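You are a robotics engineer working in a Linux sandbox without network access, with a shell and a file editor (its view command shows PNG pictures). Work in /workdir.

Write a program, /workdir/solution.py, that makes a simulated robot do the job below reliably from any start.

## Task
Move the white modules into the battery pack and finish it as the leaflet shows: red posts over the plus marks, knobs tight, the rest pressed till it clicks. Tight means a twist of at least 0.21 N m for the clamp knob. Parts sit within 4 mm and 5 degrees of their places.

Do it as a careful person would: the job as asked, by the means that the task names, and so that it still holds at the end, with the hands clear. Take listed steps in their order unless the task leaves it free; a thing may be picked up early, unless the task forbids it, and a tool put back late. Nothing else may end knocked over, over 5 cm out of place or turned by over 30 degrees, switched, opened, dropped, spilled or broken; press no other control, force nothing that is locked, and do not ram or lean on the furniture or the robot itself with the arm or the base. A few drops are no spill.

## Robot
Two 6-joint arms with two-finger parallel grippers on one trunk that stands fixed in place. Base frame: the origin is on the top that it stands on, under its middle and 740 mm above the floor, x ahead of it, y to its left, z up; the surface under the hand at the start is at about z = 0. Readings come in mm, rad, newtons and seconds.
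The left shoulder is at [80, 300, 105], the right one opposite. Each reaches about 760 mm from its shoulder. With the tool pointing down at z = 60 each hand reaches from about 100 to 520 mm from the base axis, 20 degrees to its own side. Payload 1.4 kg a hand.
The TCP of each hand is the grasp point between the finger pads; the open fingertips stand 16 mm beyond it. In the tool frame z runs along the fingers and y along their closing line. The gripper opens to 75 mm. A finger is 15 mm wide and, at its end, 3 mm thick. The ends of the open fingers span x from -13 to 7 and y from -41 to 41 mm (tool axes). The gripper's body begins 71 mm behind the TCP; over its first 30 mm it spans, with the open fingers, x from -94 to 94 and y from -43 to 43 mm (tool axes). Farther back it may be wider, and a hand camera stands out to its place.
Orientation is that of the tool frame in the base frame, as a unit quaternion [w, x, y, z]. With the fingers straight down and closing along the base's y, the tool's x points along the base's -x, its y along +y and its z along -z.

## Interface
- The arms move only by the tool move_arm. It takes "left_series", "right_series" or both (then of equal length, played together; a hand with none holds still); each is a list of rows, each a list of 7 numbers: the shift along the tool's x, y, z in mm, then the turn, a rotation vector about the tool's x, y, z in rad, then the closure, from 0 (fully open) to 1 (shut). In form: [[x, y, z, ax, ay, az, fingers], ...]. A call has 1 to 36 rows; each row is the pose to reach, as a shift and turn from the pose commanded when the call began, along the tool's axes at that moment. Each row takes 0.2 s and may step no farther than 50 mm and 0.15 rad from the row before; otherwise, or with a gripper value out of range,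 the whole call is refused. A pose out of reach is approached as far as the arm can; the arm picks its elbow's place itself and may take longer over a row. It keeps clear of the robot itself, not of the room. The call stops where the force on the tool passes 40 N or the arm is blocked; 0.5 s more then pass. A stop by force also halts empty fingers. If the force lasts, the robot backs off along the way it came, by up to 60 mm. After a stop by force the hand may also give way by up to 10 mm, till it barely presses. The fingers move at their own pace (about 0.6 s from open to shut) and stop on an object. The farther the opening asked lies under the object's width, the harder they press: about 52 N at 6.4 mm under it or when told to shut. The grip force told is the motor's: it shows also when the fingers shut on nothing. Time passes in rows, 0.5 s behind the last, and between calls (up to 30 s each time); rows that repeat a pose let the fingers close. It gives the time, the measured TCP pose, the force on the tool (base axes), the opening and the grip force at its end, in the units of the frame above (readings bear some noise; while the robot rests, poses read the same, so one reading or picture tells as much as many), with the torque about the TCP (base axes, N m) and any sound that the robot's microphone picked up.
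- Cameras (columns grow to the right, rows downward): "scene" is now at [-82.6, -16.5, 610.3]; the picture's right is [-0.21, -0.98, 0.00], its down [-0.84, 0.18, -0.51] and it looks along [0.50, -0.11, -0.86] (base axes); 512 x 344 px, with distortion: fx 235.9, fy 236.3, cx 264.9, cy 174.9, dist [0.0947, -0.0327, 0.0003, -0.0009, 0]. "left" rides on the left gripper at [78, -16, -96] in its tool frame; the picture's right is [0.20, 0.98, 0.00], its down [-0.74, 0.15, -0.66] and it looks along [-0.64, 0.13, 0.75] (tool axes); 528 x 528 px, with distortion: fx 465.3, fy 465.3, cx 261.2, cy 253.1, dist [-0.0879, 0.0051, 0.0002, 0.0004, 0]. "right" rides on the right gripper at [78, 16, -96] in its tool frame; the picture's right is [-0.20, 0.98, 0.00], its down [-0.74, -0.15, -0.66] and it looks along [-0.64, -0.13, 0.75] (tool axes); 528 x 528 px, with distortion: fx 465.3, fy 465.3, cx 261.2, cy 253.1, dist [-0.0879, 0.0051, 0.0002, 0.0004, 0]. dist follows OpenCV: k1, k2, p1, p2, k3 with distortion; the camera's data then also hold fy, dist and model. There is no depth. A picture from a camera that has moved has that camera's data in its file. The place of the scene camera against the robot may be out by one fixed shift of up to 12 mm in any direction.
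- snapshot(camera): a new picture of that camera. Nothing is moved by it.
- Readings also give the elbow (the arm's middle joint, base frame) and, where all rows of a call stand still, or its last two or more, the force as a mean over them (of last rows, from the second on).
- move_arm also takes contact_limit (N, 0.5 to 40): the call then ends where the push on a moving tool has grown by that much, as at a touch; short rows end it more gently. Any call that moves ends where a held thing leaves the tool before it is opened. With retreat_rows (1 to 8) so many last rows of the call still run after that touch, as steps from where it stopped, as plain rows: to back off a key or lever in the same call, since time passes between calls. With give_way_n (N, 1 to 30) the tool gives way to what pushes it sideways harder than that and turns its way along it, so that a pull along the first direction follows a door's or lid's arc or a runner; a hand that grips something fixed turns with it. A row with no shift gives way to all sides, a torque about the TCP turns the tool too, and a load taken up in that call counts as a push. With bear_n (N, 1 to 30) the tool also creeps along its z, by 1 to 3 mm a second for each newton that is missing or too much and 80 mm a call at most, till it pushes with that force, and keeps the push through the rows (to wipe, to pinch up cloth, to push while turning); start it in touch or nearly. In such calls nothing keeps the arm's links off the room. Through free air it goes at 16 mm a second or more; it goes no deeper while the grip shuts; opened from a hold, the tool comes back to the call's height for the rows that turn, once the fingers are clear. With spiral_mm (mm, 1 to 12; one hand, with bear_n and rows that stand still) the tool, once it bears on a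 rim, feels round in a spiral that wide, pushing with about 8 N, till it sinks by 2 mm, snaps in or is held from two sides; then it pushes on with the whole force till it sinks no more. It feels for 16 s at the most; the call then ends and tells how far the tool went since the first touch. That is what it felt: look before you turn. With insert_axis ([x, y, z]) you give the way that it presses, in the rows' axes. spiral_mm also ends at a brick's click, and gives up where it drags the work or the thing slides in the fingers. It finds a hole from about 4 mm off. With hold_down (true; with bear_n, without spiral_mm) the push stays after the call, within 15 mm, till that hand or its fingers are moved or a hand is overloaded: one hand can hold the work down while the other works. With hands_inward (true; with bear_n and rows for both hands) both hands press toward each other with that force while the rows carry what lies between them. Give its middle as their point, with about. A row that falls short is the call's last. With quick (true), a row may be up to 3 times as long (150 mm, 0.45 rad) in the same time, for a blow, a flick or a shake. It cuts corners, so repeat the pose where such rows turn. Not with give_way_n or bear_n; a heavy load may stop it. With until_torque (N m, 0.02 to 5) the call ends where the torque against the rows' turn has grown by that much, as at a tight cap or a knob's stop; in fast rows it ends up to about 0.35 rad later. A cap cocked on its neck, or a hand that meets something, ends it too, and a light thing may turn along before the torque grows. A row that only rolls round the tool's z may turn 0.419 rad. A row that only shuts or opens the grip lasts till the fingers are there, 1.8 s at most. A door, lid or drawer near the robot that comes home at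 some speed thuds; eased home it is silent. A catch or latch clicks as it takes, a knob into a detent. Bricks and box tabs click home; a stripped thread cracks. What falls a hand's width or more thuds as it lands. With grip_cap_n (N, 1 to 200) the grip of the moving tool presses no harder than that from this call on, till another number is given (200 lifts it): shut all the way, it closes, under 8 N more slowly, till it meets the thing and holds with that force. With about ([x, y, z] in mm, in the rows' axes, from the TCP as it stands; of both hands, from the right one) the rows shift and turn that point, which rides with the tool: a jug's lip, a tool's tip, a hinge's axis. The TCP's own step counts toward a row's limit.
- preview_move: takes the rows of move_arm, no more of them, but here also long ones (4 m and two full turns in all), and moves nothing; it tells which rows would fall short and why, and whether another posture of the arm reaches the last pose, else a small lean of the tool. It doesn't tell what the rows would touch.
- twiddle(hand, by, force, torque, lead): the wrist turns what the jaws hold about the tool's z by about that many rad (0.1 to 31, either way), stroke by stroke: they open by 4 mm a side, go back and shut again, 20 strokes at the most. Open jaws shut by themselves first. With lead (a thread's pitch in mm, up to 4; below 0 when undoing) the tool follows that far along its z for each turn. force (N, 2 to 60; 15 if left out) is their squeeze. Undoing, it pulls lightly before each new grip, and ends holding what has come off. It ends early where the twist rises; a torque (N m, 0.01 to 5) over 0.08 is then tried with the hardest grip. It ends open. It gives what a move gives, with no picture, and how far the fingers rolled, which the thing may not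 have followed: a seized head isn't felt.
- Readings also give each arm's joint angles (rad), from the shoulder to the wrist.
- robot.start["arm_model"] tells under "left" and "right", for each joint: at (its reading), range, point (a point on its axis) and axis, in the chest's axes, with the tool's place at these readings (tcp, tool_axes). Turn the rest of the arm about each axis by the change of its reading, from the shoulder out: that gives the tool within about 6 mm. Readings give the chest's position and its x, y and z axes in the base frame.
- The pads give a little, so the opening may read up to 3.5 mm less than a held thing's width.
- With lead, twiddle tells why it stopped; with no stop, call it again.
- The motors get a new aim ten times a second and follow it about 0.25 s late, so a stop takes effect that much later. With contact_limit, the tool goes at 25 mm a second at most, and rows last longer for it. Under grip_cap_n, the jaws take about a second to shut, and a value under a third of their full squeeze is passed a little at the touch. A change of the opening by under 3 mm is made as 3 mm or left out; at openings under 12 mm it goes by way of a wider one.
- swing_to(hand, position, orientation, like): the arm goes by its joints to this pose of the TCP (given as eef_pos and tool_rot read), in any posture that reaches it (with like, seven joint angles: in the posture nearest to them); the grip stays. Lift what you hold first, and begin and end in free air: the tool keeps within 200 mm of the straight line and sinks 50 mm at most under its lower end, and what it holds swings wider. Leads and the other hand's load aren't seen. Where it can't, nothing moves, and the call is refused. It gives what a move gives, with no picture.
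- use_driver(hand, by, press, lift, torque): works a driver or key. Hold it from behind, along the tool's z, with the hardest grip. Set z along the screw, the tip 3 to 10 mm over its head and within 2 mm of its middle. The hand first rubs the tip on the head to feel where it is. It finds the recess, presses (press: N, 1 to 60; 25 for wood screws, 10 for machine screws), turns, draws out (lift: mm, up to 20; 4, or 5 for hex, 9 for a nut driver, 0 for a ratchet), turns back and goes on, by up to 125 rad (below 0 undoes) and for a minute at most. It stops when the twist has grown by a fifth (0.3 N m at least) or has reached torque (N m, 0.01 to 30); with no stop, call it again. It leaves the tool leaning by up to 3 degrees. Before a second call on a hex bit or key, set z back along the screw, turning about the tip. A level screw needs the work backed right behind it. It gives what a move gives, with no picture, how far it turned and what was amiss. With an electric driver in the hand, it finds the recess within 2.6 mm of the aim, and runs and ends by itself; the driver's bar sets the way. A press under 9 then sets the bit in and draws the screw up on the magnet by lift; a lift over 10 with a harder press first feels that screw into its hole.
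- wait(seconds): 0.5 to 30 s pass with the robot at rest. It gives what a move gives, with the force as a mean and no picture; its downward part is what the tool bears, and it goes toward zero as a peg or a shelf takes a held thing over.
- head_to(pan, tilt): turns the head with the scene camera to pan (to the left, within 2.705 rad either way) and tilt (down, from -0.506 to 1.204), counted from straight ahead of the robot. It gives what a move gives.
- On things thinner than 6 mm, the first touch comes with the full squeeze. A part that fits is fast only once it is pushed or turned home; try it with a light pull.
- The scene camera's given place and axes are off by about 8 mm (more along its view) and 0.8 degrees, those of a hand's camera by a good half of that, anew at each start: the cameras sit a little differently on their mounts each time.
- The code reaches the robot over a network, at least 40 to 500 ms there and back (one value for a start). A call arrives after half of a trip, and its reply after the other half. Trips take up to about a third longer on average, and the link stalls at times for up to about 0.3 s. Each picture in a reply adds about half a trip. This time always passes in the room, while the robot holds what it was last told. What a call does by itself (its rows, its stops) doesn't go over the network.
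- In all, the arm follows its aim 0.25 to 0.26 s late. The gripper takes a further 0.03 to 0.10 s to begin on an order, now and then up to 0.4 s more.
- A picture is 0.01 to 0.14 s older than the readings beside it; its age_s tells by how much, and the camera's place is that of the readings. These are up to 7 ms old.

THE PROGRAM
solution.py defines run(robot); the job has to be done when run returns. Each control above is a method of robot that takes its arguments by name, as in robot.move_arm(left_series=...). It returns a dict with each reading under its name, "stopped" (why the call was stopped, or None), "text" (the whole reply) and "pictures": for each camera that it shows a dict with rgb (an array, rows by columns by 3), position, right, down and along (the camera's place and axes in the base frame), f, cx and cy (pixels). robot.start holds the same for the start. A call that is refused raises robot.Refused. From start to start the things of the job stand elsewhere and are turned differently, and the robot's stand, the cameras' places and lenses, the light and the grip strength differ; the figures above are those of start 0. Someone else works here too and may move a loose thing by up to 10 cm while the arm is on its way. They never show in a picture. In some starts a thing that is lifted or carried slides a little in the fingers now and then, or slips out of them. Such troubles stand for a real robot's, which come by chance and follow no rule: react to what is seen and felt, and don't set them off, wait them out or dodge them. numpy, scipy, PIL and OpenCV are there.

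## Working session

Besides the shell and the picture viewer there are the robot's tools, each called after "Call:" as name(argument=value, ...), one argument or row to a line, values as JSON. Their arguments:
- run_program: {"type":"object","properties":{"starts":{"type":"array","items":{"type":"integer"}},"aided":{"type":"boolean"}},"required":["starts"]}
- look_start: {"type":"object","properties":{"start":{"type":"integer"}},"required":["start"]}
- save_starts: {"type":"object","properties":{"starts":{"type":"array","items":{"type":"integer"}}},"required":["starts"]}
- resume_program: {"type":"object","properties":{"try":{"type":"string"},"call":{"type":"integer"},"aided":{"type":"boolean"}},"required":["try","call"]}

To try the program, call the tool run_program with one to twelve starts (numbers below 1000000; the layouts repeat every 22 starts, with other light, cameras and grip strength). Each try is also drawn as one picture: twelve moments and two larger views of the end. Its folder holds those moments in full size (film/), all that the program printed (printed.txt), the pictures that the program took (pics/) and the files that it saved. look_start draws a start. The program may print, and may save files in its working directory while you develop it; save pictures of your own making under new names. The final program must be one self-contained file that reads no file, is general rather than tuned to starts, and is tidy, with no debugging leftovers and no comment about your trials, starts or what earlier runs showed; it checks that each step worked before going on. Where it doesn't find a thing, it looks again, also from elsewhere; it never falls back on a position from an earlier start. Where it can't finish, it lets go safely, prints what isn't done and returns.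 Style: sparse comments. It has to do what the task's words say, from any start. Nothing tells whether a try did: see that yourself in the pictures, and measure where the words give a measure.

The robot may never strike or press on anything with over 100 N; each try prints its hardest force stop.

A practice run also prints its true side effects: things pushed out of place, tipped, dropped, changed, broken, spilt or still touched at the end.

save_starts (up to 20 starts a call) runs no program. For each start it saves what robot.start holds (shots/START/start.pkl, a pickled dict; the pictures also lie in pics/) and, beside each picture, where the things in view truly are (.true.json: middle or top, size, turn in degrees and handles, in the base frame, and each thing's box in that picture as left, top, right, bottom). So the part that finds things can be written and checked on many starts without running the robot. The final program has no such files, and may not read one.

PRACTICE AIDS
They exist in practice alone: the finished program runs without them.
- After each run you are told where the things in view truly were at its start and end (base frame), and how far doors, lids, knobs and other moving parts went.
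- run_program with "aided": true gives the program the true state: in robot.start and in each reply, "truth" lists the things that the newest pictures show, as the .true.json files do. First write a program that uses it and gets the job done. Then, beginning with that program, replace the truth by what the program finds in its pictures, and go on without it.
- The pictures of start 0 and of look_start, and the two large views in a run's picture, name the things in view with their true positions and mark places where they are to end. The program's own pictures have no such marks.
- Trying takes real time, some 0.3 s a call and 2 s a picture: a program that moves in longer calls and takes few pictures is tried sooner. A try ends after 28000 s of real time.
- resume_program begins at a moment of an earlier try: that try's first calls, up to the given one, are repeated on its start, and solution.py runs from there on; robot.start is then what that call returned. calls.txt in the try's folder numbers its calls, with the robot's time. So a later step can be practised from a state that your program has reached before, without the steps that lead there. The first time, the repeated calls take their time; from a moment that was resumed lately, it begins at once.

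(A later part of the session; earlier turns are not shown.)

Call:
run_program(
  starts=[104,105,106,108,109,110],
)

```text
start 104: the program ran to its end; ended at 2578 s after 1006 calls; force stops 0; side effects: none; picture: runs/039_start104/film.png
truly, at the start (base frame, mm): pack chassis middle [329.0, 146.0, 42.0], turned -89.0 degrees; pack module middle [223.0, 446.0, 36.0], turned 88.0 degrees; pack module middle [610.0, 609.0, 36.0], turned -158.0 degrees; pack module middle [467.0, 399.0, 36.0], turned -89.0 degrees; pack module middle [471.0, 500.0, 36.0], turned -87.0 degrees; cooling spacer middle [445.0, -76.0, 47.0], turned -98.0 degrees; cooling spacer middle [439.0, -120.0, 47.0], turned -98.0 degrees; cooling spacer middle [432.0, -164.0, 47.0], turned -98.0 degrees; cooling spacer middle [426.0, -207.0, 47.0], turned -98.0 degrees; cooling spacer middle [420.0, -251.0, 47.0], turned -98.0 degrees; clamp frame middle [509.0, 146.0, 18.0], turned -90.0 degrees; clamp knob middle [272.0, -193.0, 15.0], turned -120.0 degrees; clamp knob middle [495.0, -388.0, 15.0], turned 14.0 degrees; busbar link middle [303.0, -99.0, 9.0], turned -113.0 degrees; busbar link middle [262.0, -387.0, 9.0], turned -177.0 degrees; busbar link middle [104.0, 40.0, 9.0], turned 154.0 degrees
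truly, at the end (base frame, mm): pack chassis middle [329.0, 146.0, 42.0], turned -89.0 degrees; pack module middle [352.0, 180.0, 46.0], turned 91.0 degrees; pack module middle [355.0, 48.0, 46.0], turned 91.0 degrees; pack module middle [353.0, 113.0, 46.0], turned -89.0 degrees; pack module middle [350.0, 245.0, 46.0], turned -89.0 degrees; cooling spacer middle [351.0, 277.0, 51.0], turned -89.0 degrees; cooling spacer middle [352.0, 212.0, 51.0], turned -89.0 degrees; cooling spacer middle [353.0, 146.0, 51.0], turned 91.0 degrees; cooling spacer middle [355.0, 80.0, 51.0], turned -89.0 degrees; cooling spacer middle [355.0, 14.0, 51.0], turned -88.0 degrees; clamp frame middle [351.0, 147.0, 72.0], turned -89.0 degrees; clamp knob middle [350.0, 306.0, 91.0], turned -161.0 degrees; clamp knob middle [356.0, -14.0, 91.0], turned -128.0 degrees; busbar link middle [310.0, 145.0, 80.0], turned -89.0 degrees; busbar link middle [394.0, 213.0, 80.0], turned -89.0 degrees; busbar link middle [397.0, 81.0, 80.0], turned 92.0 degrees
Mishap: stopped in row 4 (left hand): the held thing left the tool
Mishap: the module is not where it was
Mishap: stopped in row 7 (left hand): the held thing left the tool
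Mishap: the busbar link is the other way up
Mishap: the busbar link does not go in
Mishap: stopped in row 5 (right hand): the held thing left the tool
Mishap: the cell monitor has shifted in the fingers
The pack is finished.
1006 calls 2062s {'move_arm': 1604, 'head_to': 10, 'snapshot': 229, 'swing_to': 13}

start 105: the program ran to its end; ended at 1442 s after 723 calls; force stops 0; side effects: none; picture: runs/039_start105/film.png
truly, at the start (base frame, mm): pack chassis middle [310.0, 48.0, 42.0], turned -92.0 degrees; pack module middle [274.0, 302.0, 36.0], turned 87.0 degrees; pack module middle [301.0, 390.0, 36.0], turned -80.0 degrees; pack module middle [472.0, 293.0, 36.0], turned -100.0 degrees; pack module middle [514.0, 414.0, 36.0], turned -3.0 degrees; cooling spacer middle [481.0, -185.0, 47.0], turned -89.0 degrees; cooling spacer middle [482.0, -229.0, 47.0], turned -89.0 degrees; cooling spacer middle [482.0, -273.0, 47.0], turned -89.0 degrees; cooling spacer middle [483.0, -317.0, 47.0], turned -89.0 degrees; cooling spacer middle [483.0, -361.0, 47.0], turned -89.0 degrees; clamp frame middle [507.0, 34.0, 18.0], turned -94.0 degrees; clamp knob middle [275.0, -199.0, 15.0], turned -110.0 degrees; clamp knob middle [159.0, -442.0, 15.0], turned 91.0 degrees; busbar link middle [137.0, -49.0, 9.0], turned -60.0 degrees; busbar link middle [92.0, -154.0, 9.0], turned 55.0 degrees; busbar link middle [603.0, -277.0, 9.0], turned -21.0 degrees
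truly, at the end (base frame, mm): pack chassis middle [310.0, 49.0, 42.0], turned -92.0 degrees; pack module middle [282.0, 79.0, 64.0], turned 88.0 degrees; pack module middle [337.0, 148.0, 46.0], turned -92.0 degrees; pack module middle [332.0, 14.0, 46.0], turned -92.0 degrees; pack module middle [330.0, -52.0, 46.0], turned 88.0 degrees; cooling spacer middle [347.0, 107.0, 51.0], turned -103.0 degrees; cooling spacer middle [338.0, 180.0, 51.0], turned 88.0 degrees; cooling spacer middle [331.0, -20.0, 51.0], turned -92.0 degrees; cooling spacer middle [329.0, -84.0, 51.0], turned -92.0 degrees; cooling spacer middle [333.0, 46.0, 51.0], turned -92.0 degrees; clamp frame middle [259.0, -318.0, 4.0], turned 120.0 degrees; clamp knob middle [275.0, -199.0, 15.0], turned -110.0 degrees; busbar link middle [137.0, -49.0, 9.0], turned -60.0 degrees; busbar link middle [92.0, -154.0, 9.0], turned 55.0 degrees; busbar link middle [603.0, -277.0, 9.0], turned -21.0 degrees; terminal cap middle [359.0, -275.0, 11.0], turned -110.0 degrees
Mishap: the module is not where it was
Mishap: the clamp frame does not sit in its place
Mishap: the clamp frame does not go in
Mishap: the clamp frame does not go in
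Mishap: the clamp frame does not go in
Mishap: stopped in row 6 (right hand): the held thing left the tool
Mishap: no clamp frame was found within reach
Mishap: no clamp frame was found within reach
Mishap: no clamp frame was found within reach
Not done: clamp frame, clamp knob, clamp knob, busbar link, busbar link, busbar link, red cap, black cap, cell monitor, service plug
723 calls 1394s {'move_arm': 991, 'head_to': 10, 'snapshot': 186, 'swing_to': 41}

start 106: the program ran to its end; ended at 1938 s after 860 calls; force stops 0; side effects: none; picture: runs/039_start106/film.png
truly, at the start (base frame, mm): pack chassis middle [280.0, -127.0, 42.0], turned -91.0 degrees; pack module middle [249.0, 110.0, 36.0], turned -86.0 degrees; pack module middle [301.0, 200.0, 36.0], turned -87.0 degrees; pack module middle [460.0, 117.0, 36.0], turned -82.0 degrees; pack module middle [442.0, 203.0, 36.0], turned -98.0 degrees; cooling spacer middle [475.0, -364.0, 47.0], turned -91.0 degrees; cooling spacer middle [474.0, -408.0, 47.0], turned -91.0 degrees; cooling spacer middle [473.0, -452.0, 47.0], turned -91.0 degrees; cooling spacer middle [472.0, -496.0, 47.0], turned -91.0 degrees; cooling spacer middle [471.0, -540.0, 47.0], turned -91.0 degrees; clamp frame middle [500.0, -149.0, 18.0], turned -93.0 degrees; clamp knob middle [376.0, -580.0, 15.0], turned -176.0 degrees; clamp knob middle [247.0, -572.0, 15.0], turned -160.0 degrees; busbar link middle [226.0, -473.0, 9.0], turned 30.0 degrees; busbar link middle [316.0, -407.0, 9.0], turned 176.0 degrees; busbar link middle [454.0, -640.0, 9.0], turned 90.0 degrees
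truly, at the end (base frame, mm): pack chassis middle [280.0, -127.0, 42.0], turned -92.0 degrees; pack module middle [306.0, -28.0, 46.0], turned -91.0 degrees; pack module middle [302.0, -226.0, 46.0], turned 89.0 degrees; pack module middle [303.0, -160.0, 46.0], turned -91.0 degrees; pack module middle [304.0, -95.0, 46.0], turned 88.0 degrees; cooling spacer middle [301.0, -259.0, 51.0], turned -91.0 degrees; cooling spacer middle [302.0, -194.0, 51.0], turned -91.0 degrees; cooling spacer middle [306.0, -60.0, 51.0], turned -91.0 degrees; cooling spacer middle [304.0, -128.0, 51.0], turned -91.0 degrees; cooling spacer middle [307.0, 5.0, 51.0], turned -91.0 degrees; clamp frame middle [305.0, -128.0, 72.0], turned -92.0 degrees; clamp knob middle [308.0, 32.0, 91.0], turned -176.0 degrees; clamp knob middle [300.0, -288.0, 91.0], turned -158.0 degrees; busbar link middle [345.0, -195.0, 80.0], turned -91.0 degrees; busbar link middle [261.0, -127.0, 80.0], turned -91.0 degrees; busbar link middle [349.0, -63.0, 80.0], turned -92.0 degrees
Mishap: the left arm touches something
Mishap: the left arm touches something
Mishap: the left arm touches something
Mishap: the fingers do not get round the cell monitor
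Mishap: the fingers do not get round the cell monitor
The pack is finished.
860 calls 1669s {'move_arm': 1289, 'head_to': 12, 'snapshot': 164, 'swing_to': 10}

start 108: the program ran to its end; ended at 1776 s after 729 calls; force stops 1, the hardest at 40 N; side effects: none; picture: runs/039_start108/film.png
truly, at the start (base frame, mm): pack chassis middle [333.0, 48.0, 42.0], turned -90.0 degrees; pack module middle [227.0, 301.0, 36.0], turned -66.0 degrees; pack module middle [355.0, 401.0, 36.0], turned 100.0 degrees; pack module middle [376.0, 300.0, 36.0], turned -119.0 degrees; pack module middle [526.0, 409.0, 36.0], turned 51.0 degrees; cooling spacer middle [460.0, -168.0, 47.0], turned -80.0 degrees; cooling spacer middle [467.0, -211.0, 47.0], turned -80.0 degrees; cooling spacer middle [475.0, -254.0, 47.0], turned -80.0 degrees; cooling spacer middle [482.0, -298.0, 47.0], turned -80.0 degrees; cooling spacer middle [489.0, -341.0, 47.0], turned -80.0 degrees; clamp frame middle [492.0, 66.0, 18.0], turned -91.0 degrees; clamp knob middle [189.0, -164.0, 15.0], turned -46.0 degrees; busbar link middle [168.0, 107.0, 9.0], turned 36.0 degrees; busbar link middle [275.0, -289.0, 9.0], turned -87.0 degrees; busbar link middle [441.0, -458.0, 9.0], turned -85.0 degrees; terminal cap middle [572.0, -289.0, 11.0], turned 38.0 degrees
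truly, at the end (base frame, mm): pack chassis middle [333.0, 48.0, 42.0], turned -90.0 degrees; pack module middle [357.0, 15.0, 46.0], turned -90.0 degrees; pack module middle [356.0, 81.0, 46.0], turned 90.0 degrees; pack module middle [358.0, 147.0, 46.0], turned -90.0 degrees; pack module middle [357.0, -51.0, 46.0], turned 90.0 degrees; cooling spacer middle [357.0, -19.0, 51.0], turned -90.0 degrees; cooling spacer middle [358.0, 114.0, 51.0], turned -90.0 degrees; cooling spacer middle [357.0, -85.0, 51.0], turned -90.0 degrees; cooling spacer middle [357.0, 180.0, 51.0], turned -91.0 degrees; cooling spacer middle [357.0, 48.0, 51.0], turned -90.0 degrees; clamp frame middle [358.0, 49.0, 72.0], turned -90.0 degrees; clamp knob middle [357.0, -112.0, 91.0], turned -45.0 degrees; clamp knob middle [357.0, 208.0, 91.0], turned -58.0 degrees; busbar link middle [314.0, 48.0, 80.0], turned -90.0 degrees; busbar link middle [400.0, -18.0, 80.0], turned -90.0 degrees; busbar link middle [400.0, 114.0, 80.0], turned 89.0 degrees
The pack is finished.
729 calls 1507s {'move_arm': 1173, 'head_to': 10, 'snapshot': 151, 'swing_to': 6}

start 109: the program ran to its end; ended at 2099 s after 897 calls; force stops 0; side effects: none; picture: runs/039_start109/film.png
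truly, at the start (base frame, mm): pack chassis middle [334.0, 259.0, 42.0], turned -93.0 degrees; pack module middle [324.0, 487.0, 36.0], turned -85.0 degrees; pack module middle [242.0, 559.0, 36.0], turned 90.0 degrees; pack module middle [155.0, 407.0, 36.0], turned 44.0 degrees; pack module middle [144.0, 732.0, 36.0], turned 178.0 degrees; cooling spacer middle [534.0, -12.0, 47.0], turned -110.0 degrees; cooling spacer middle [519.0, -53.0, 47.0], turned -110.0 degrees; cooling spacer middle [504.0, -95.0, 47.0], turned -110.0 degrees; cooling spacer middle [489.0, -136.0, 47.0], turned -110.0 degrees; cooling spacer middle [474.0, -177.0, 47.0], turned -110.0 degrees; clamp frame middle [493.0, 251.0, 18.0], turned -92.0 degrees; clamp knob middle [192.0, 71.0, 15.0], turned 40.0 degrees; clamp knob middle [146.0, -167.0, 15.0], turned -21.0 degrees; busbar link middle [309.0, -146.0, 9.0], turned 165.0 degrees; busbar link middle [463.0, -282.0, 9.0], turned -165.0 degrees; busbar link middle [359.0, -55.0, 9.0], turned -92.0 degrees
truly, at the end (base frame, mm): pack chassis middle [333.0, 259.0, 42.0], turned -93.0 degrees; pack module middle [362.0, 357.0, 46.0], turned -93.0 degrees; pack module middle [360.0, 291.0, 46.0], turned 87.0 degrees; pack module middle [356.0, 225.0, 46.0], turned -93.0 degrees; pack module middle [353.0, 159.0, 46.0], turned 87.0 degrees; cooling spacer middle [353.0, 192.0, 51.0], turned -94.0 degrees; cooling spacer middle [350.0, 125.0, 51.0], turned -94.0 degrees; cooling spacer middle [361.0, 323.0, 51.0], turned 87.0 degrees; cooling spacer middle [357.0, 257.0, 51.0], turned 86.0 degrees; clamp frame middle [358.0, 259.0, 72.0], turned -93.0 degrees; clamp knob middle [349.0, 98.0, 91.0], turned 46.0 degrees; busbar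 link middle [397.0, 189.0, 80.0], turned 86.0 degrees; busbar link middle [404.0, 321.0, 80.0], turned 88.0 degrees; busbar link middle [314.0, 260.0, 80.0], turned -93.0 degrees; terminal cap middle [309.0, 161.0, 82.0], turned -17.0 degrees; cell monitor middle [268.0, 337.0, 37.0], turned 87.0 degrees
Mishap: the module is not where it was
Mishap: stopped in row 6 (left hand): the held thing left the tool
Mishap: the fingers do not get round the service plug
Mishap: the left arm touches something
Mishap: the left arm touches something
The pack is finished.
897 calls 1732s {'move_arm': 1348, 'head_to': 11, 'snapshot': 182, 'swing_to': 10}

start 110: the program ran to its end; ended at 1868 s after 811 calls; force stops 0; side effects: none; picture: runs/039_start110/film.png
truly, at the start (base frame, mm): pack chassis middle [293.0, -150.0, 42.0], turned 95.0 degrees; pack module middle [167.0, 98.0, 36.0], turned -110.0 degrees; pack module middle [284.0, 208.0, 36.0], turned -100.0 degrees; pack module middle [427.0, 112.0, 36.0], turned -103.0 degrees; pack module middle [636.0, 200.0, 36.0], turned -49.0 degrees; cooling spacer middle [449.0, -369.0, 47.0], turned -94.0 degrees; cooling spacer middle [446.0, -413.0, 47.0], turned -94.0 degrees; cooling spacer middle [443.0, -457.0, 47.0], turned -94.0 degrees; cooling spacer middle [441.0, -501.0, 47.0], turned -94.0 degrees; cooling spacer middle [438.0, -545.0, 47.0], turned -94.0 degrees; clamp frame middle [477.0, -137.0, 18.0], turned -97.0 degrees; clamp knob middle [348.0, -430.0, 15.0], turned 135.0 degrees; clamp knob middle [306.0, -609.0, 15.0], turned 11.0 degrees; busbar link middle [395.0, -650.0, 9.0], turned -166.0 degrees; busbar link middle [250.0, -429.0, 9.0], turned -180.0 degrees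; busbar link middle [604.0, -516.0, 9.0], turned 148.0 degrees
truly, at the end (base frame, mm): pack chassis middle [293.0, -150.0, 42.0], turned 95.0 degrees; pack module middle [271.0, -184.0, 46.0], turned -85.0 degrees; pack module middle [266.0, -118.0, 46.0], turned 95.0 degrees; pack module middle [261.0, -53.0, 46.0], turned -85.0 degrees; pack module middle [277.0, -250.0, 46.0], turned 95.0 degrees; cooling spacer middle [275.0, -217.0, 51.0], turned -85.0 degrees; cooling spacer middle [269.0, -151.0, 51.0], turned -85.0 degrees; cooling spacer middle [258.0, -20.0, 51.0], turned -85.0 degrees; cooling spacer middle [280.0, -282.0, 51.0], turned -85.0 degrees; cooling spacer middle [264.0, -85.0, 51.0], turned -85.0 degrees; clamp frame middle [267.0, -152.0, 72.0], turned -85.0 degrees; clamp knob middle [256.0, 8.0, 91.0], turned -139.0 degrees; clamp knob middle [282.0, -311.0, 91.0], turned 31.0 degrees; busbar link middle [312.0, -148.0, 80.0], turned -86.0 degrees; busbar link middle [231.0, -221.0, 80.0], turned -85.0 degrees; busbar link middle [221.0, -89.0, 80.0], turned -85.0 degrees
Mishap: the module is not where it was
Mishap: stopped in row 5 (left hand): the held thing left the tool
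Mishap: stopped in row 6 (right hand): the held thing left the tool
Mishap: stopped in row 5 (right hand): the held thing left the tool
The pack is finished.
811 calls 1625s {'move_arm': 1251, 'head_to': 12, 'snapshot': 179, 'swing_to': 5}
```

```bash
cd /workdir; grep -v "^[0-9]* ---" runs/039_start105/dbg.txt | head -120 | cut -c1-200
```

```text
30 leaflet [array([574.,  48.,   0.])]
32 search ['cell monitor', 'plug stand', 'red cap', 'busbar link', 'service plug', 'clamp knob', 'black cap'] [360. 480.   0.]
35 search ['cell monitor', 'red cap', 'busbar link', 'clamp knob', 'black cap'] [ 360. -280.    0.]
37 search ['clamp knob', 'busbar link', 'cell monitor'] [140. -50.   0.]
39 search ['clamp knob', 'busbar link', 'cell monitor'] [  90. -150.    0.]
41 search ['clamp knob', 'busbar link', 'cell monitor'] [ 620. -280.    0.]
44 search ['clamp knob', 'cell monitor'] [210. 660.   0.]
47 search ['clamp knob', 'cell monitor'] [ 210. -600.    0.]
50 search ['clamp knob', 'cell monitor'] [140. 450.   0.]
53 search ['clamp knob'] [ 130. -450.    0.]
53 costs [0.6, 0.1, 0.1, 0.0]
54 pick module left lean 0 gap 70 [303.1 388.3  -0. ] 
61 at grasp [-0.0 -0.4 1.7 | 0.2 0.3 0.1] gap 49.9 50
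63 put module [-99.   0.  10.] lean 0 [338.  143.6  10. ]
70 over [-0.9 0.1 20.7 | 0.1 0.1 0.1] down [1.7 0.1 0.1 | -0.1 0.0 -0.3] []
71 press 8 [338.3 143.8  57.8] []
71 depth -0.3
75 costs [0.6, 0.4, 0.1]
75 pick module left lean 10 gap 70 [474.2 290.6   0.1] 
82 at grasp [0.4 0.4 0.5 | 0.2 0.2 -0.1] gap 49.9 50
84 put module [33.  0. 10.] lean 10 [333.2  12.4  10.1]
89 over [-0.3 -0.4 20.5 | -0.2 0.3 -0.3] down [-0.3 -0.6 0.2 | -0.2 0.4 -0.1] []
90 press 8 [330.5  12.2  60.6] []
90 depth 0.6
94 costs [1.4, 0.4]
94 pick module left lean 10 gap 70 [275.  299.4  -0.1] 
102 at grasp [-1.1 0.3 -0.0 | -0.0 -0.1 -0.1] gap 49.9 50
104 put module [-33.   0.  10.] lean 10 [335.4  78.5   9.9]
112 over [0.2 -0.6 20.1 | 0.0 -0.0 0.1] down [-0.1 1.7 0.3 | 0.1 -0.3 -0.1] []
113 press 8 [333.8  78.   60.8] []
113 depth 0.4
117 costs [3.7]
117 pick module left lean 10 gap 70 [514.4 410.6   0.3] 
119 perched module 0.14 [521.8 513.8  49. ] [ 0.1 -0.1  1. ] []
119 sees False False [0.0 0.0 0.0 | 0.0 0.0 0.0]
119 TROUBLE the module is not where it was
122 perched module 0.15 [531.  514.3  31.9] [0.1 0.  1. ] []
122 search ['module'] [520. 410.   0.]
124 search ['module'] [530. 510.   0.]
124 costs [4.4]
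124 pick module left lean 20 gap 70 [524.5 509.6   0. ] 
132 at grasp [0.3 0.5 -0.9 | -0.1 0.1 0.0] gap 49.9 50
134 put module None lean 20 [120. 110.   0.]
137 load 0.52 [0.7 -0.1 3.8 | 0.1 0.1 0.2]
140 over [0.4 -2.4 4.5 | -0.4 -0.2 -0.0] down [-0.5 -0.3 0.3 | -0.2 -0.1 0.0] []
143 costs [0.4]
144 pick module right lean 10 gap 70 [120.5 109.7   0. ] 
153 at grasp [0.2 -0.1 -0.9 | -0.1 -0.1 -0.1] gap 49.9 50
155 put module [99.  0. 10.] lean 10 [330.8 -53.6  10.2]
162 over [0.1 0.8 20.4 | 0.0 0.1 0.0] down [-0.4 -0.9 -0.2 | 0.2 0.1 -0.2] []
163 press 8 [329.2 -53.4  61.4] []
163 depth -0.4
167 costs [0.4, 0.4, 0.4, 0.4, 0.5]
167 pick cooling spacer right lean 10 gap 33 [ 482.1 -320.2    6. ] 
175 at grasp [-0.4 0.6 0.2 | -0.1 -0.0 -0.0] gap 12.7 13.4
177 put cooling spacer [132.   0.  10.] lean 10 [329.4 -86.4  10.2]
186 over [-0.5 0.1 59.6 | 0.1 0.2 0.2] down [0.8 2.2 -1.4 | 0.4 0.2 0.1] []
187 press 8 [327.  -86.4  89.4] []
187 depth -0.8
191 costs [0.6, 0.6, 0.6, 0.6]
191 pick cooling spacer right lean 20 gap 33 [ 481.8 -276.2    5.7] 
198 at grasp [-0.8 0.7 -1.0 | -0.0 -0.2 0.0] gap 12.7 13.4
200 put cooling spacer [66.  0. 10.] lean 20 [331.4 -20.5  10. ]
207 over [-0.7 0.2 59.7 | 0.2 0.1 -0.1] down [-0.2 0.8 -1.6 | -0.0 0.4 0.1] []
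208 press 8 [328.4 -20.8  89.6] []
208 depth -0.9
212 costs [1.1, 1.1, 1.1]
212 pick cooling spacer right lean 30 gap 33 [ 482.4 -364.3    5.9] 
219 at grasp [-1.2 0.3 -0.8 | 0.1 -0.2 0.1] gap 12.4 13.4
221 put cooling spacer [ 0.  0. 10.] lean 30 [333.8  45.6   9.9]
229 over [0.7 -0.4 60.2 | -0.2 -0.2 -0.1] down [-0.2 2.3 -1.7 | 0.2 0.5 0.3] []
230 press 8 [328.9  45.6  88.6] []
230 depth -1.2
234 costs [2.7, 2.7]
234 pick cooling spacer right lean 40 gap 33 [ 480.8 -188.7    5.3] 
241 at grasp [1.4 0.2 0.3 | 0.2 0.3 -0.1] gap 12.4 13.4
243 put cooling spacer [-66.   0.  10.] lean 40 [336.4 111.3   9.8]
251 over [-0.4 0.1 59.3 | 0.1 0.1 -0.0] down [0.1 1.9 -0.4 | -0.1 -0.1 -0.1] []
252 press 8 [327.9 111.7  85.3] []
252 depth -1.2
256 costs [3.5]
256 pick cooling spacer right lean 10 gap 33 [ 481.  -232.8    5.5] 
264 at grasp [0.2 0.5 -0.8 | -0.1 -0.0 -0.1] gap 12.4 13.4
266 put cooling spacer None lean 10 [120. 110.   0.]
271 over [1.0 0.5 3.2 | 0.1 0.2 -0.3] down [-1.1 1.1 -0.8 | 0.1 0.0 0.0] []
274 costs [0.4]
276 pick cooling spacer left lean 10 gap 33 [120.4 108.5   0. ] 
284 at grasp [-0.1 0.4 -0.3 | 0.2 -0.3 0.0] gap 12.7 13.4
286 put cooling spacer [-132.    0.   10.] lean 10 [338.9 176.9   9.7]
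292 over [-0.6 -0.2 60.1 | -0.3 -0.1 0.2] down [0.3 -1.5 -0.7 | -0.4 0.4 0.1] []
293 press 8 [335.9 175.8  89. ] []
293 depth -0.6
297 costs [2.0]
297 pick clamp frame left lean 32 gap 74 [507.3  30.1  13.8] 
299 ends 24 gain 2.6
301 ends 32 gain 6.0
301 sees True 0.46 [2.3 32.6 -0.1 | -0.0 -0.0 0.0]
306 at grasp [0.2 0.5 -0.1 | -0.1 -0.0 -0.1] gap 53.0 54
308 put clamp frame [ 0.  0. 68.] lean 32 [333.6  44.9  67.9]
314 ends -32 gain 27.6
314 helper 0.52 [29.5 -0.1 0.5 | -1.8 0.5 0.5]
320 over [-17.8 -3.9 26.2 | -1.4 3.6 -1.6] down [-18.4 -4.9 19.0 | -1.8 4.8 -1.6] []
322 load 0.20 [0.0 0.0 0.0 | 0.0 0.0 0.0]
323 ends 0 gain 0.0
323 helper 0.64 [1.9 0.1 -8.0 | 0.5 14.4 0.1]
328 over [0.5 0.8 18.4 | 0.1 -0.1 0.1] down [-2.5 0.7 0.7 | 0.4 0.8 -0.4] []
329 press 8 [335.1  85.7  83.5] []
329 depth 3.0
334 sees False False [0.0 0.0 0.0 | 0.0 0.0 0.0]
334 NOT SEEN SEATED
336 sees False False [0.0 0.0 0.0 | 0.0 0.0 0.0]
336 NOT SEEN SEATED
338 sees False False [0.0 0.0 0.0 | 0.0 0.0 0.0]
338 TROUBLE the clamp frame does not sit in its place
340 perched clamp frame 0.63 [308.7  36.4  77.8] [0.  0.2 1. ] [clamp frame]
340 search ['clamp frame'] [330.  40.   0.]
340 costs [0.6]
341 pick clamp frame right lean 22 gap 74 [302.9  35.8  90.1] 
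343 ends 0 gain 0.0
345 ends 0 gain 0.0
```

View /workdir/runs/039_start105/film.png

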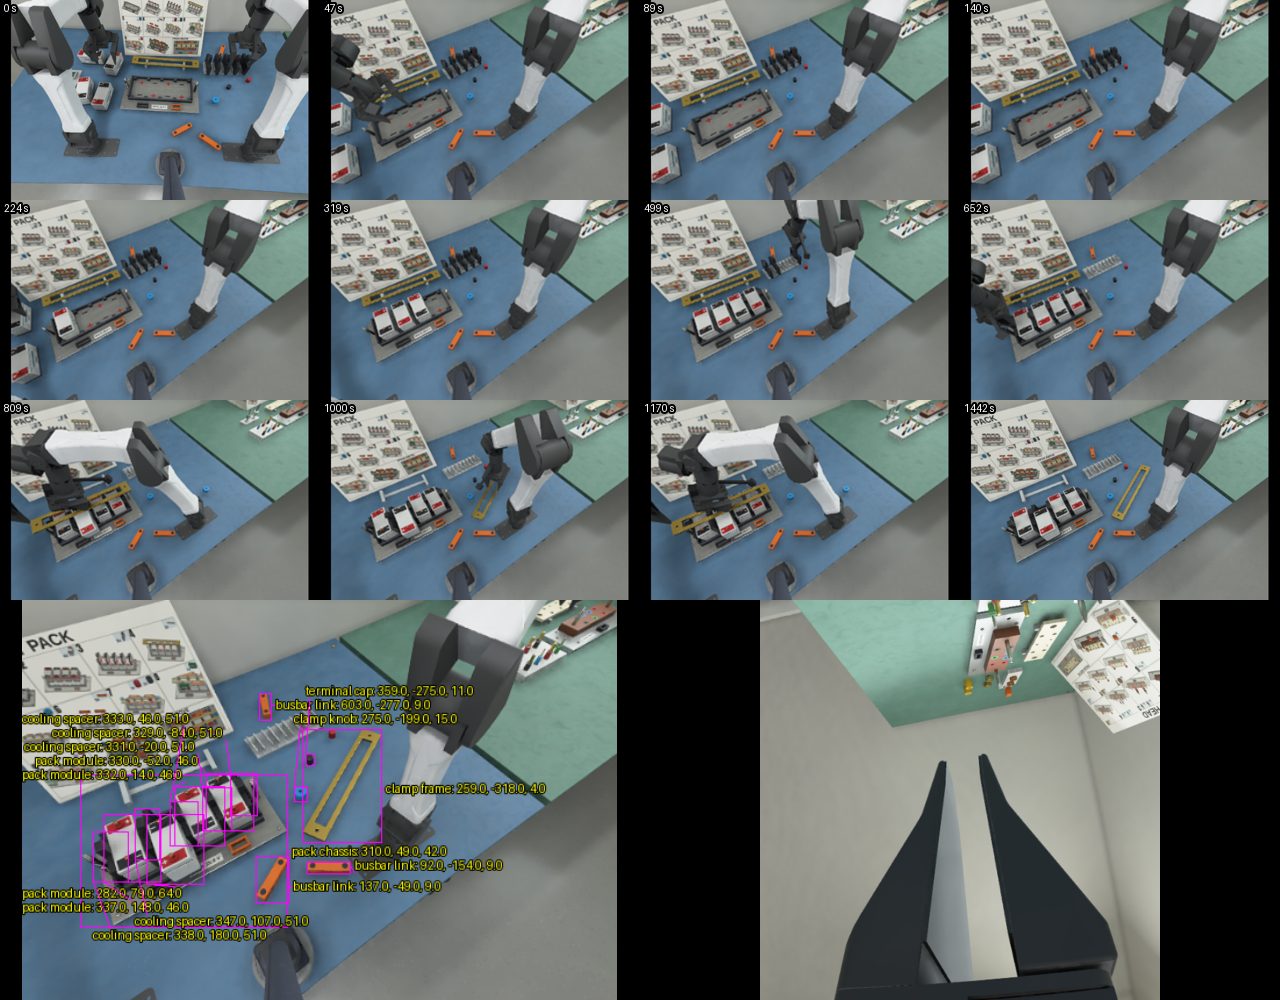

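```bash
cd /workdir; grep -v "^[0-9]* ---" runs/039_start105/dbg.txt | sed -n 120,200p | cut -c1-160; grep -n "def find_ends" -A32 src/f_find.py; cat pv.py; python pv.py 039_start105 298 340 5 0.5
```

```text
345 ends 0 gain 0.0
348 at grasp [-0.7 -0.2 -0.8 | 0.0 0.0 0.1] gap 53.3 54
350 put clamp frame [ 0.  0. 68.] lean 16 [336.6  44.7  67.9]
356 ends -4 gain 1.2
356 helper 0.57 [5.1 0.5 0.8 | 0.9 -0.0 -0.1]
362 over [0.6 -0.2 29.1 | 0.6 0.9 -0.0] down [0.6 -1.8 22.2 | 0.6 1.1 0.1] []
364 load 0.52 [-3.6 0.7 1.0 | -2.1 -2.3 0.5]
365 ends -4 gain 1.1
365 helper 0.59 [3.7 0.5 1.0 | 1.2 0.1 -0.2]
371 over [-1.1 -0.3 25.3 | 0.2 0.6 0.2] down [0.0 0.5 24.7 | 1.9 2.1 -0.3] []
374 ends 0 gain 0.0
374 helper 0.66 [0.3 0.1 0.0 | 0.2 0.1 -0.1]
380 over [-1.0 0.5 24.2 | 0.3 0.7 -0.0] down [-1.2 0.4 23.8 | 2.0 2.2 0.1] []
383 ends 0 gain 0.0
383 helper 0.67 [0.4 0.0 0.0 | 0.2 0.1 -0.0]
389 over [-3.1 -0.0 24.2 | 0.4 0.8 0.1] down [-1.9 0.9 23.9 | 1.8 2.1 -0.0] []
392 ends -4 gain 0.3
392 helper 0.68 [0.2 0.1 0.1 | 0.3 0.1 -0.0]
398 over [-1.8 1.2 23.7 | 0.5 0.9 0.1] down [-1.1 1.8 23.8 | 2.1 2.7 0.1] []
401 ends 0 gain 0.0
401 helper 0.67 [0.4 0.0 0.0 | 0.2 0.1 -0.0]
407 over [-1.9 0.2 23.9 | 0.5 0.7 0.0] down [-0.6 1.9 23.5 | 1.7 2.4 0.0] []
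410 ends 0 gain 0.0
410 helper 0.67 [0.4 0.1 0.1 | 0.2 0.1 -0.0]
416 over [-2.3 0.7 23.8 | 0.6 0.8 0.1] down [-2.8 -0.7 23.6 | 2.0 2.6 0.4] []
419 ends 0 gain 0.0
419 helper 0.67 [0.4 0.0 0.1 | 0.2 0.1 -0.0]
425 over [-0.8 1.4 23.8 | 0.2 0.7 -0.0] down [-0.1 1.9 23.6 | 1.7 2.1 -0.1] []
428 ends 0 gain 0.0
428 helper 0.64 [0.5 0.1 0.1 | 0.2 0.1 -0.0]
433 KEYS {'right hand out of reach, approached as far as the arm can': 'row 1 (row 1: the arm would meet the other arm; short by 5.0 mm and 0.0 rad)'}
435 over [-3.2 -0.7 23.9 | 0.2 0.4 0.1] down [-2.0 0.2 23.3 | 1.8 2.1 -0.0] []
438 ends 0 gain 0.0
438 helper 0.66 [0.2 0.1 0.0 | 0.3 0.1 -0.0]
444 over [-1.9 -0.1 23.1 | 0.3 1.5 0.0] down [-0.3 1.7 22.9 | 2.1 3.1 0.1] []
444 TROUBLE the clamp frame does not go in
447 put clamp frame None lean 6 [ 260. -320.    0.]
455 ends 4 gain 1.7
455 helper 0.39 [1.0 0.4 0.3 | -0.2 0.0 0.0]
456 over [-1.6 1.5 5.1 | 0.2 -0.1 -0.2] down [-0.1 -1.2 1.3 | -0.1 0.0 0.1] []
461 costs [2.7]
461 pick clamp frame right lean 32 gap 74 [ 261.3 -319.1    0. ] 
463 ends 0 gain 0.0
465 ends 4 gain 0.5
468 at grasp [-0.7 -1.1 -0.4 | 0.0 -0.2 0.2] gap 53.0 54
470 put clamp frame [ 0.  0. 68.] lean 32 [335.5  43.6  68. ]
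476 ends -4 gain 0.6
476 helper 0.66 [1.3 0.0 0.1 | 0.2 0.1 0.0]
482 over [-2.4 -1.1 23.3 | -0.1 0.8 0.3] down [-2.3 0.2 19.3 | 0.6 1.6 -0.0] []
485 ends 0 gain 0.0
485 helper 0.60 [0.9 0.2 0.2 | -0.1 0.0 -0.1]
491 over [-2.2 1.1 22.1 | 0.2 0.7 0.0] down [-3.4 0.3 20.0 | 1.4 1.6 0.2] []
494 ends -4 gain 0.2
494 helper 0.67 [0.3 -0.0 -0.0 | 0.1 -0.0 0.0]
500 over [-2.8 0.4 22.3 | 0.2 0.8 0.1] down [-2.7 1.3 19.8 | 1.4 1.9 -0.1] []
503 ends -4 gain 0.4
503 helper 0.67 [0.4 0.0 -0.0 | 0.1 0.0 -0.0]
509 over [-3.7 0.0 22.3 | 0.2 0.7 0.2] down [-3.2 1.1 19.4 | 1.0 1.6 0.1] []
512 ends -4 gain 0.8
512 helper 0.68 [-0.0 -0.1 -0.1 | 0.2 -0.0 0.0]
518 over [-2.4 0.2 22.0 | 0.1 1.1 0.2] down [-3.3 1.0 19.8 | 1.1 2.1 0.2] []
521 ends 0 gain 0.0
521 helper 0.66 [0.5 0.0 0.0 | 0.1 0.0 0.0]
527 over [-3.0 0.3 21.7 | 0.2 0.7 0.1] down [-3.3 1.1 19.5 | 1.2 1.8 0.0] []
530 ends 0 gain 0.0
530 helper 0.66 [0.4 -0.0 -0.0 | 0.1 -0.0 0.0]
536 over [-3.7 0.1 21.1 | 0.5 0.7 0.1] down [-2.5 1.8 17.8 | 1.3 1.6 -0.0] []
539 ends 0 gain 0.0
539 helper 0.65 [0.4 0.1 0.1 | 0.1 0.0 -0.0]
545 over [-3.0 1.0 20.0 | -0.2 0.8 0.2] down [-2.5 2.0 17.6 | 1.0 1.6 0.1] []
548 ends -4 gain 0.0
548 helper 0.67 [0.4 -0.0 -0.0 | 0.1 0.0 0.0]
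552 over [-2.9 0.8 20.0 | 0.1 0.2 0.0] down [-4.6 -0.2 17.2 | 1.2 1.1 0.0] []
555 ends 0 gain 0.0
555 helper 0.67 [0.3 -0.0 -0.0 | 0.1 0.0 -0.0]
560 over [2.4 0.1 20.6 | 0.4 0.2 -0.0] down [1.3 0.3 16.5 | -0.1 1.9 -0.0] []
560 TROUBLE the clamp frame does not go in
563 put clamp frame [ 0.  0. 68.] lean 21 [335.8  43.8  68. ]
569 ends 0 gain 0.0
569 helper 0.63 [0.9 0.1 0.1 | 0.3 0.2 -0.0]
575 over [0.1 1.0 21.0 | 0.3 0.3 -0.0] down [-1.3 2.0 14.2 | 1.4 1.2 -0.5] []
356:    def find_ends(self, eye, view, frame):
357-        """The frame's long edges fit wherever it lies along them, so its ends are sought by their colour."""
358-        x, shifts, camera = fan(280, 4), fan(96, 4), self.world.camera(eye)[0]
359-        Q = apply(inv(camera) @ self.world.where(frame), np.stack(np.meshgrid(x, (-21, 0, 21), 8), -1).reshape(-1, 3))
360-        uv, others = view.project(Q), [entry for entry in self.world.scene(eye) if entry[0] is not frame.shape]
361-        free = (cast(view.rays(uv), camera, others)[0] * Q[:, 2] < 1.01) * lookup(view.valid, uv) * (Q[:, 2] > 40)
362-        brass = (free * lookup(view.like("brass") - np.maximum(view.like("table"), view.like("dark")), uv)).reshape(3, -1)
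363-        off = np.abs(x - shifts[:, None])
364-        scores = (off < 176) @ (brass[0] + brass[2]) + (np.abs(off - STUD) < 16) @ brass[1] - 0.04 * np.abs(shifts)
365-        dbg('ends %.0f gain %.1f' % (shifts[scores.argmax()], scores.max() - scores[len(shifts) // 2])) #dbg
366-        if scores.max() > scores[len(shifts) // 2] + 5:
367-            frame.T = frame.T @ pose((shifts[scores.argmax()], 0, 0))
368-            self.world.loosen(frame.at, spread(5 * np.abs(frame.T[:3, 0]), 0))
369-            self.world.fit(eye, view, frame)
370-
371-    def is_upended(self, eye, view, thing):
372-        """Whether a fallen link or cap has turned out to be the other way up; only the holes in its foot tell."""
373-        M, circle = inv(self.world.camera(eye)[0]) @ self.world.where(thing), np.array([rz(a)[0] for a in np.arange(12) * math.pi / 6])
374-        facing = -unit(apply(M, thing.shape.middle)) @ M[:3, 2]
375-        for x in thing.kind.holes if thing.dropped and abs(facing) > 0.4 else ():
376-            uv = view.project(apply(M, np.array([2.5 * circle, 7.3 * circle]) + (x, 0, thing.shape.high[2] * (facing > 0))))
377-            which = cast(view.rays(uv).reshape(-1, 3), self.world.camera(eye)[0], self.world.scene(eye))[2].reshape(2, -1)
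378-            free = (which == self.world.things.index(thing)) & (lookup(view.valid, uv) > 0.99)
379-            if free.sum(1).min() > 7:
380-                light, sat = ([np.median(ring[used]) for ring, used in zip(lookup(image, uv), free)] for image in (view.light, view.sat))
381-                hollow = light[0] < light[1] - 0.12 and sat[0] > 0.4 * sat[1] - 0.1
382-                thing.votes += abs(facing) * (1 if hollow == (facing < 0) else -1)
383-                dbg('holes facing %.2f light %.2f %.2f sat %.2f %.2f votes %.2f' % (facing, *light, *sat, thing.votes)) #dbg
384-        upended = thing.votes < 0
385-        if upended:
386-            thing.T, thing.votes, thing.fallen = thing.T @ pose(2 * thing.shape.middle, rx(math.pi)), -thing.votes, True
387-        return upended
388-
import sys,cv2,numpy as np,os,glob
# pv.py RUNDIR-suffix a b [cols scale]
d='runs/'+sys.argv[1];a,b=int(sys.argv[2]),int(sys.argv[3])
cols=int(sys.argv[4]) if len(sys.argv)>4 else 3;scale=float(sys.argv[5]) if len(sys.argv)>5 else 0.8
P=sorted(glob.glob(d+'/pics/*.png'),key=lambda p:int(os.path.basename(p).split('_')[0]))
C=[int(l.split()[0]) for l in open(d+'/calls.txt') if 'snapshot' in l]
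n=min(len(P),len(C));name=dict(zip(P[-n:],C[-n:]));P=[p for p in P if a<=name.get(p,-1)<=b]
ims=[]
for f in P:
    im=cv2.imread(f)
    if im.shape[0]==im.shape[1]: im=im[::-1,::-1].copy()
    im=(255*(im/255)**0.8).astype(np.uint8)
    im=cv2.resize(im,None,fx=scale,fy=scale,interpolation=cv2.INTER_CUBIC if scale>1 else cv2.INTER_AREA)
    cv2.putText(im,'%d %s'%(name[f],os.path.basename(f)[:-4]),(3,14),0,0.5,(0,255,255),1)
    ims.append(im)
H=max(i.shape[0] for i in ims);W=max(i.shape[1] for i in ims)
ims=[cv2.copyMakeBorder(i,0,H-i.shape[0],0,W-i.shape[1],cv2.BORDER_CONSTANT) for i in ims]
while len(ims)%cols: ims.append(np.zeros_like(ims[0]))
cv2.imwrite('v/m.png',np.vstack([np.hstack(ims[i:i+cols]) for i in range(0,len(ims),cols)]))
```

View /workdir/v/m.png

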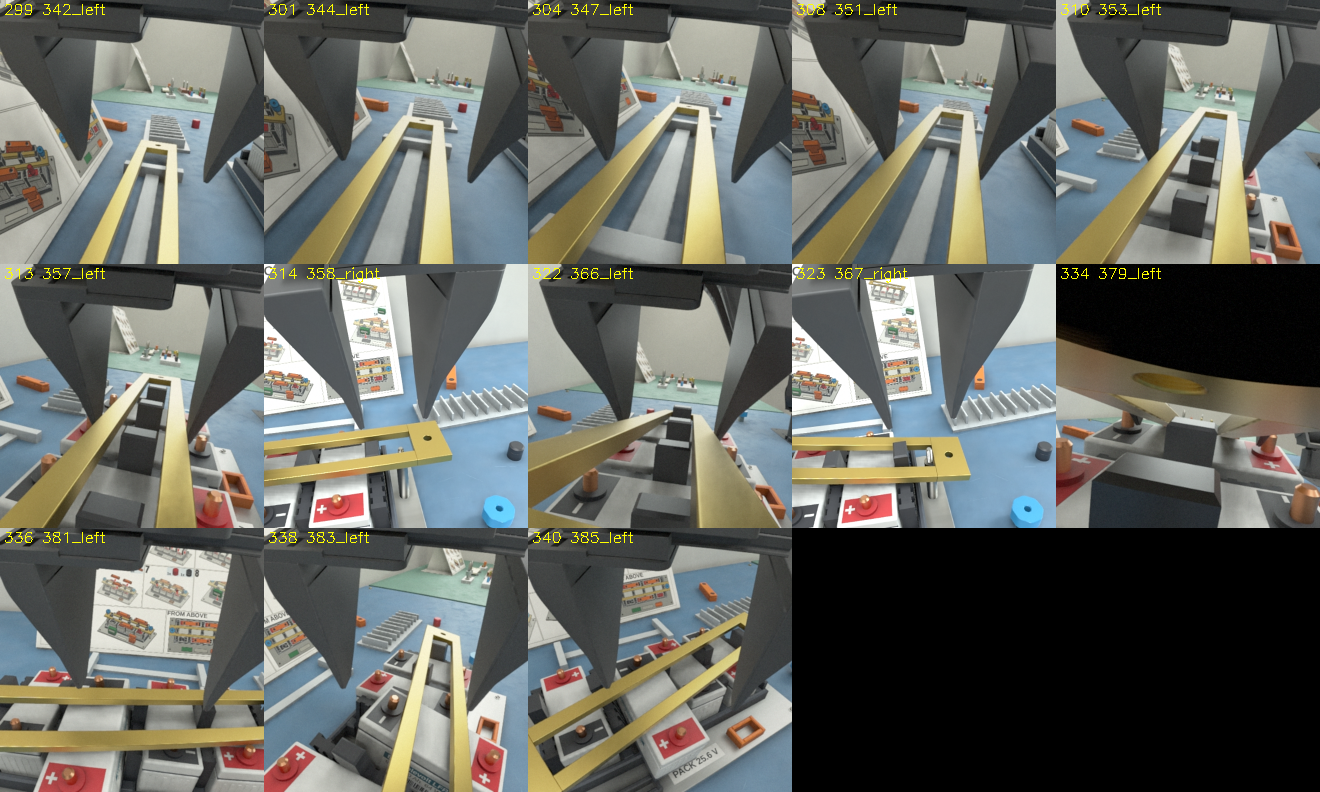

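```bash
cd /workdir; cat rp.py; cat t62.py; ls runs/039_start105/ck_*; sed -n 312,340p runs/039_start105/calls.txt | cut -c1-170; python t62.py 039_start105 312 338
```

```text
# rp.py RUN ck upto [calls to draw]: replays logged replies through the present code
import sys,os
exec(open('devw.py').read())
class Done(BaseException): pass
class Replay:
    class Refused(Exception): pass
    def __init__(s,d,n,upto):
        s.d=d;s.calls=pickle.load(open(d+'/log.pkl','rb'))[1];s.upto=upto
        s.start={'pictures':{h:loadpic(d+'/pics/000_%s.png'%h) for h in HANDS}} if os.path.exists(d+'/pics/000_left.png') else None
        C=[l.split() for l in open(d+'/calls.txt') if l.split()[0].isdigit()]
        s.base=int(C[-1][0])-len(s.calls);s.n=n
        P=sorted(glob.glob(d+'/pics/*.png'),key=lambda p:int(os.path.basename(p).split('_')[0]))
        S=[s.base+i+1 for i,c in enumerate(s.calls) if c[0]=='snapshot'];s.pics=dict(zip(S,P[-len(S):]))
    def __getattr__(s,name):
        if name.startswith('__'): raise AttributeError(name)
        def f(**kw):
            s.hook(s.n)
            if s.n>=s.upto: raise Done()
            c=s.calls[s.n-s.base];s.n+=1
            if c[0]!=name: print('DIVERGED at',s.n,c[0],name);raise Done()
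            r=dict(c[2])
            if name=='snapshot': r['pictures']={c[1]['camera']:loadpic(s.pics[s.n])};s.last=(s.n,c[1]['camera'])
            return r
        return f
def replay(run,ck,upto,draw=(),each=None,scale=1.2):
    d='runs/'+run;R=Replay(d,ck,upto);R.last=(0,None);job=load(d+'/ck_%d.pkl'%ck,R);ims=[]
    take=job.eyes.view_of
    def view_of(eye,p): R.view=take(eye,p);return R.view
    job.eyes.view_of=view_of
    def hook(n):
        if each: each(n,job,R)
        if R.last[0]==n and n in draw:
            im=overlay(job.world,R.last[1],R.view,scale);cv2.putText(im,str(n),(3,14),0,0.5,(0,255,255),1);ims.append(im)
    R.hook=hook
    globals()['dbg']=lambda *a:print(R.n,*a)
    try: job.work()
    except Done: pass
    if ims: tile(ims,min(len(ims),2 if scale>1 else 3))
    return job
if sys.argv[0]=='rp.py':
    def each(n,job,R):
        c=R.calls[n-R.base-1];hand=next((h for h in HANDS if h+'_series' in c[1]),None)
        if hand: T=job.world.tool(hand);print(n,hand,len(c[1][hand+'_series']),'tool',T[:3,3],'z',T[:3,2]*10,'F',c[2][hand+'_contact_force'],'gap',c[2][hand+'_finger_gap'],'q',job.world.arms[hand].q/DEG)
        else: print(n,c[0])
    job=replay(sys.argv[1],int(sys.argv[2]),int(sys.argv[3]),[int(a) for a in sys.argv[4:]],each)
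import sys,pickle,numpy as np
d='runs/'+sys.argv[1];C=pickle.load(open(d+'/log.pkl','rb'))[1]
for n in range(int(sys.argv[2]),int(sys.argv[3])+1):
    c=C[n-1];h=next((h for h in ('left','right') if h+'_series' in c[1] or c[1].get('hand')==h),None)
    if h: r=c[2];print(n,c[0],h,len(c[1].get(h+'_series',[])),r[h+'_eef_pos'],'F',r[h+'_contact_force'],'T',r[h+'_torque'],r[h+'_finger_gap'],r.get('heard',''),np.round(np.degrees(r[h+'_joint angles'])))
runs/039_start105/ck_0.pkl
runs/039_start105/ck_104.pkl
runs/039_start105/ck_117.pkl
runs/039_start105/ck_120.pkl
runs/039_start105/ck_134.pkl
runs/039_start105/ck_143.pkl
runs/039_start105/ck_155.pkl
runs/039_start105/ck_167.pkl
runs/039_start105/ck_177.pkl
runs/039_start105/ck_191.pkl
runs/039_start105/ck_200.pkl
runs/039_start105/ck_212.pkl
runs/039_start105/ck_221.pkl
runs/039_start105/ck_234.pkl
runs/039_start105/ck_243.pkl
runs/039_start105/ck_256.pkl
runs/039_start105/ck_266.pkl
runs/039_start105/ck_274.pkl
runs/039_start105/ck_286.pkl
runs/039_start105/ck_297.pkl
runs/039_start105/ck_308.pkl
runs/039_start105/ck_338.pkl
runs/039_start105/ck_350.pkl
runs/039_start105/ck_446.pkl
runs/039_start105/ck_461.pkl
runs/039_start105/ck_470.pkl
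runs/039_start105/ck_53.pkl
runs/039_start105/ck_562.pkl
runs/039_start105/ck_63.pkl
runs/039_start105/ck_699.pkl
runs/039_start105/ck_706.pkl
runs/039_start105/ck_716.pkl
runs/039_start105/ck_719.pkl
runs/039_start105/ck_75.pkl
runs/039_start105/ck_84.pkl
runs/039_start105/ck_94.pkl
runs/039_start105/ck_end.pkl
312 693.4 s move_arm
313 693.6 s snapshot
314 695.0 s snapshot
315 698.0 s move_arm
316 699.9 s move_arm
317 701.8 s move_arm
318 703.8 s move_arm
319 705.7 s move_arm
320 708.4 s move_arm
321 710.5 s move_arm
322 710.7 s snapshot
323 712.1 s snapshot
324 715.3 s move_arm
325 717.2 s move_arm
326 719.1 s move_arm
327 721.0 s move_arm
328 723.3 s move_arm
329 724.8 s move_arm
330 730.7 s move_arm
331 732.5 s move_arm
332 738.2 s move_arm
333 740.7 s move_arm
334 740.9 s snapshot
335 748.6 s move_arm
336 748.8 s snapshot
337 754.2 s move_arm
338 754.4 s snapshot
339 758.6 s move_arm
340 758.8 s snapshot
312 move_arm right 26 [264.5, -98.9, 182.5] F [-0.2, -0.5, 0.0] T [-0.01, -0.01, 0.0] 33.5  [ 45.  -1.   0.  91.  76. 100.  39.]
315 move_arm left 8 [342.2, 66.7, 108.4] F [3.0, -5.5, -1.8] T [-0.01, 0.02, 0.06] 53.0  [ 30.   8.   0. 103.  51.  57. -59.]
316 move_arm left 6 [342.0, 66.9, 109.6] F [1.9, -5.0, -1.4] T [-0.01, -0.06, -0.01] 53.0  [ 30.   8.   0. 103.  50.  57. -59.]
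317 move_arm left 6 [341.9, 66.9, 110.0] F [2.3, -4.6, -1.6] T [0.0, -0.01, 0.05] 53.0  [ 30.   8.   0. 103.  50.  57. -59.]
318 move_arm left 6 [341.9, 66.8, 110.7] F [1.2, -5.3, -1.7] T [0.04, -0.06, 0.05] 53.0  [ 30.   7.   0. 103.  50.  57. -59.]
319 move_arm left 6 [341.8, 66.9, 110.7] F [2.8, -4.9, -1.3] T [0.05, -0.01, 0.04] 53.0  [ 30.   7.   0. 103.  50.  57. -59.]
320 move_arm left 10 [342.8, 66.7, 102.3] F [1.2, -2.4, 12.6] T [0.14, 0.25, -0.11] 53.0  [ 30.   7.   0. 105.  47.  56. -59.]
321 move_arm left 7 [342.5, 65.5, 114.4] F [-0.8, -3.2, -3.8] T [-0.11, -0.04, 0.06] 53.0  [ 30.   7.   0. 103.  50.  56. -59.]
324 move_arm left 9 [335.9, 91.7, 103.5] F [0.1, 0.1, -2.2] T [0.01, 0.01, 0.01] 53.0  [ 22.   2.   0. 114.  44.  45. -62.]
325 move_arm left 6 [336.9, 90.8, 102.8] F [-0.5, 0.6, -3.2] T [0.07, -0.03, -0.05] 53.0  [ 22.   2.   0. 114.  43.  45. -62.]
326 move_arm left 6 [337.4, 90.7, 102.9] F [1.0, -0.3, -1.8] T [0.04, -0.04, 0.01] 53.0  [ 22.   3.   0. 114.  43.  45. -62.]
327 move_arm left 6 [337.1, 89.8, 102.9] F [-0.3, -0.3, -2.6] T [0.01, 0.0, -0.01] 53.0  [ 22.   3.   0. 113.  43.  45. -62.]
328 move_arm left 7 [337.8, 87.2, 84.2] F [-0.1, 1.1, 6.6] T [0.27, 0.02, 0.08] 53.0  [ 22.   4.   0. 116.  39.  44. -62.]
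329 move_arm left 4 [338.1, 87.9, 83.3] F [1.0, 2.9, 14.7] T [0.19, -0.13, 0.04] 53.0  [ 22.   4.   0. 116.  39.  45. -62.]
330 move_arm right 26 [132.3, -621.7, 375.3] F [-0.6, 1.4, -3.7] T [0.01, 0.02, 0.01] 33.5  [-77.  -3.   0.  57.  74.  90.   0.]
331 move_arm left 5 [337.5, 86.6, 84.8] F [-1.9, -0.5, -2.0] T [-0.1, -0.08, -0.05] 53.0  [ 22.   4.   0. 116.  39.  44. -62.]
332 move_arm left 1 [337.9, 86.9, 84.9] F [-1.4, 0.1, -1.4] T [-0.09, -0.15, 0.04] 62.9  [ 22.   4.   0. 116.  39.  44. -62.]
333 move_arm left 9 [338.2, 103.6, 102.6] F [1.1, -7.8, -7.3] T [-0.1, -0.1, 0.28] 70.4  [ 18.   4.   0. 113.  48.  40. -69.]
335 move_arm left 28 [269.3, 49.4, 160.4] F [-0.3, -0.3, -0.1] T [-0.02, 0.01, 0.01] 74.1  [ 51.   9.   0.  86.  74. 101.  40.]
337 move_arm left 18 [308.5, 109.9, 158.6] F [1.3, -0.5, 0.9] T [0.01, -0.01, 0.02] 74.1  [ 36.   6.   0.  90.  72.  78. -41.]
```

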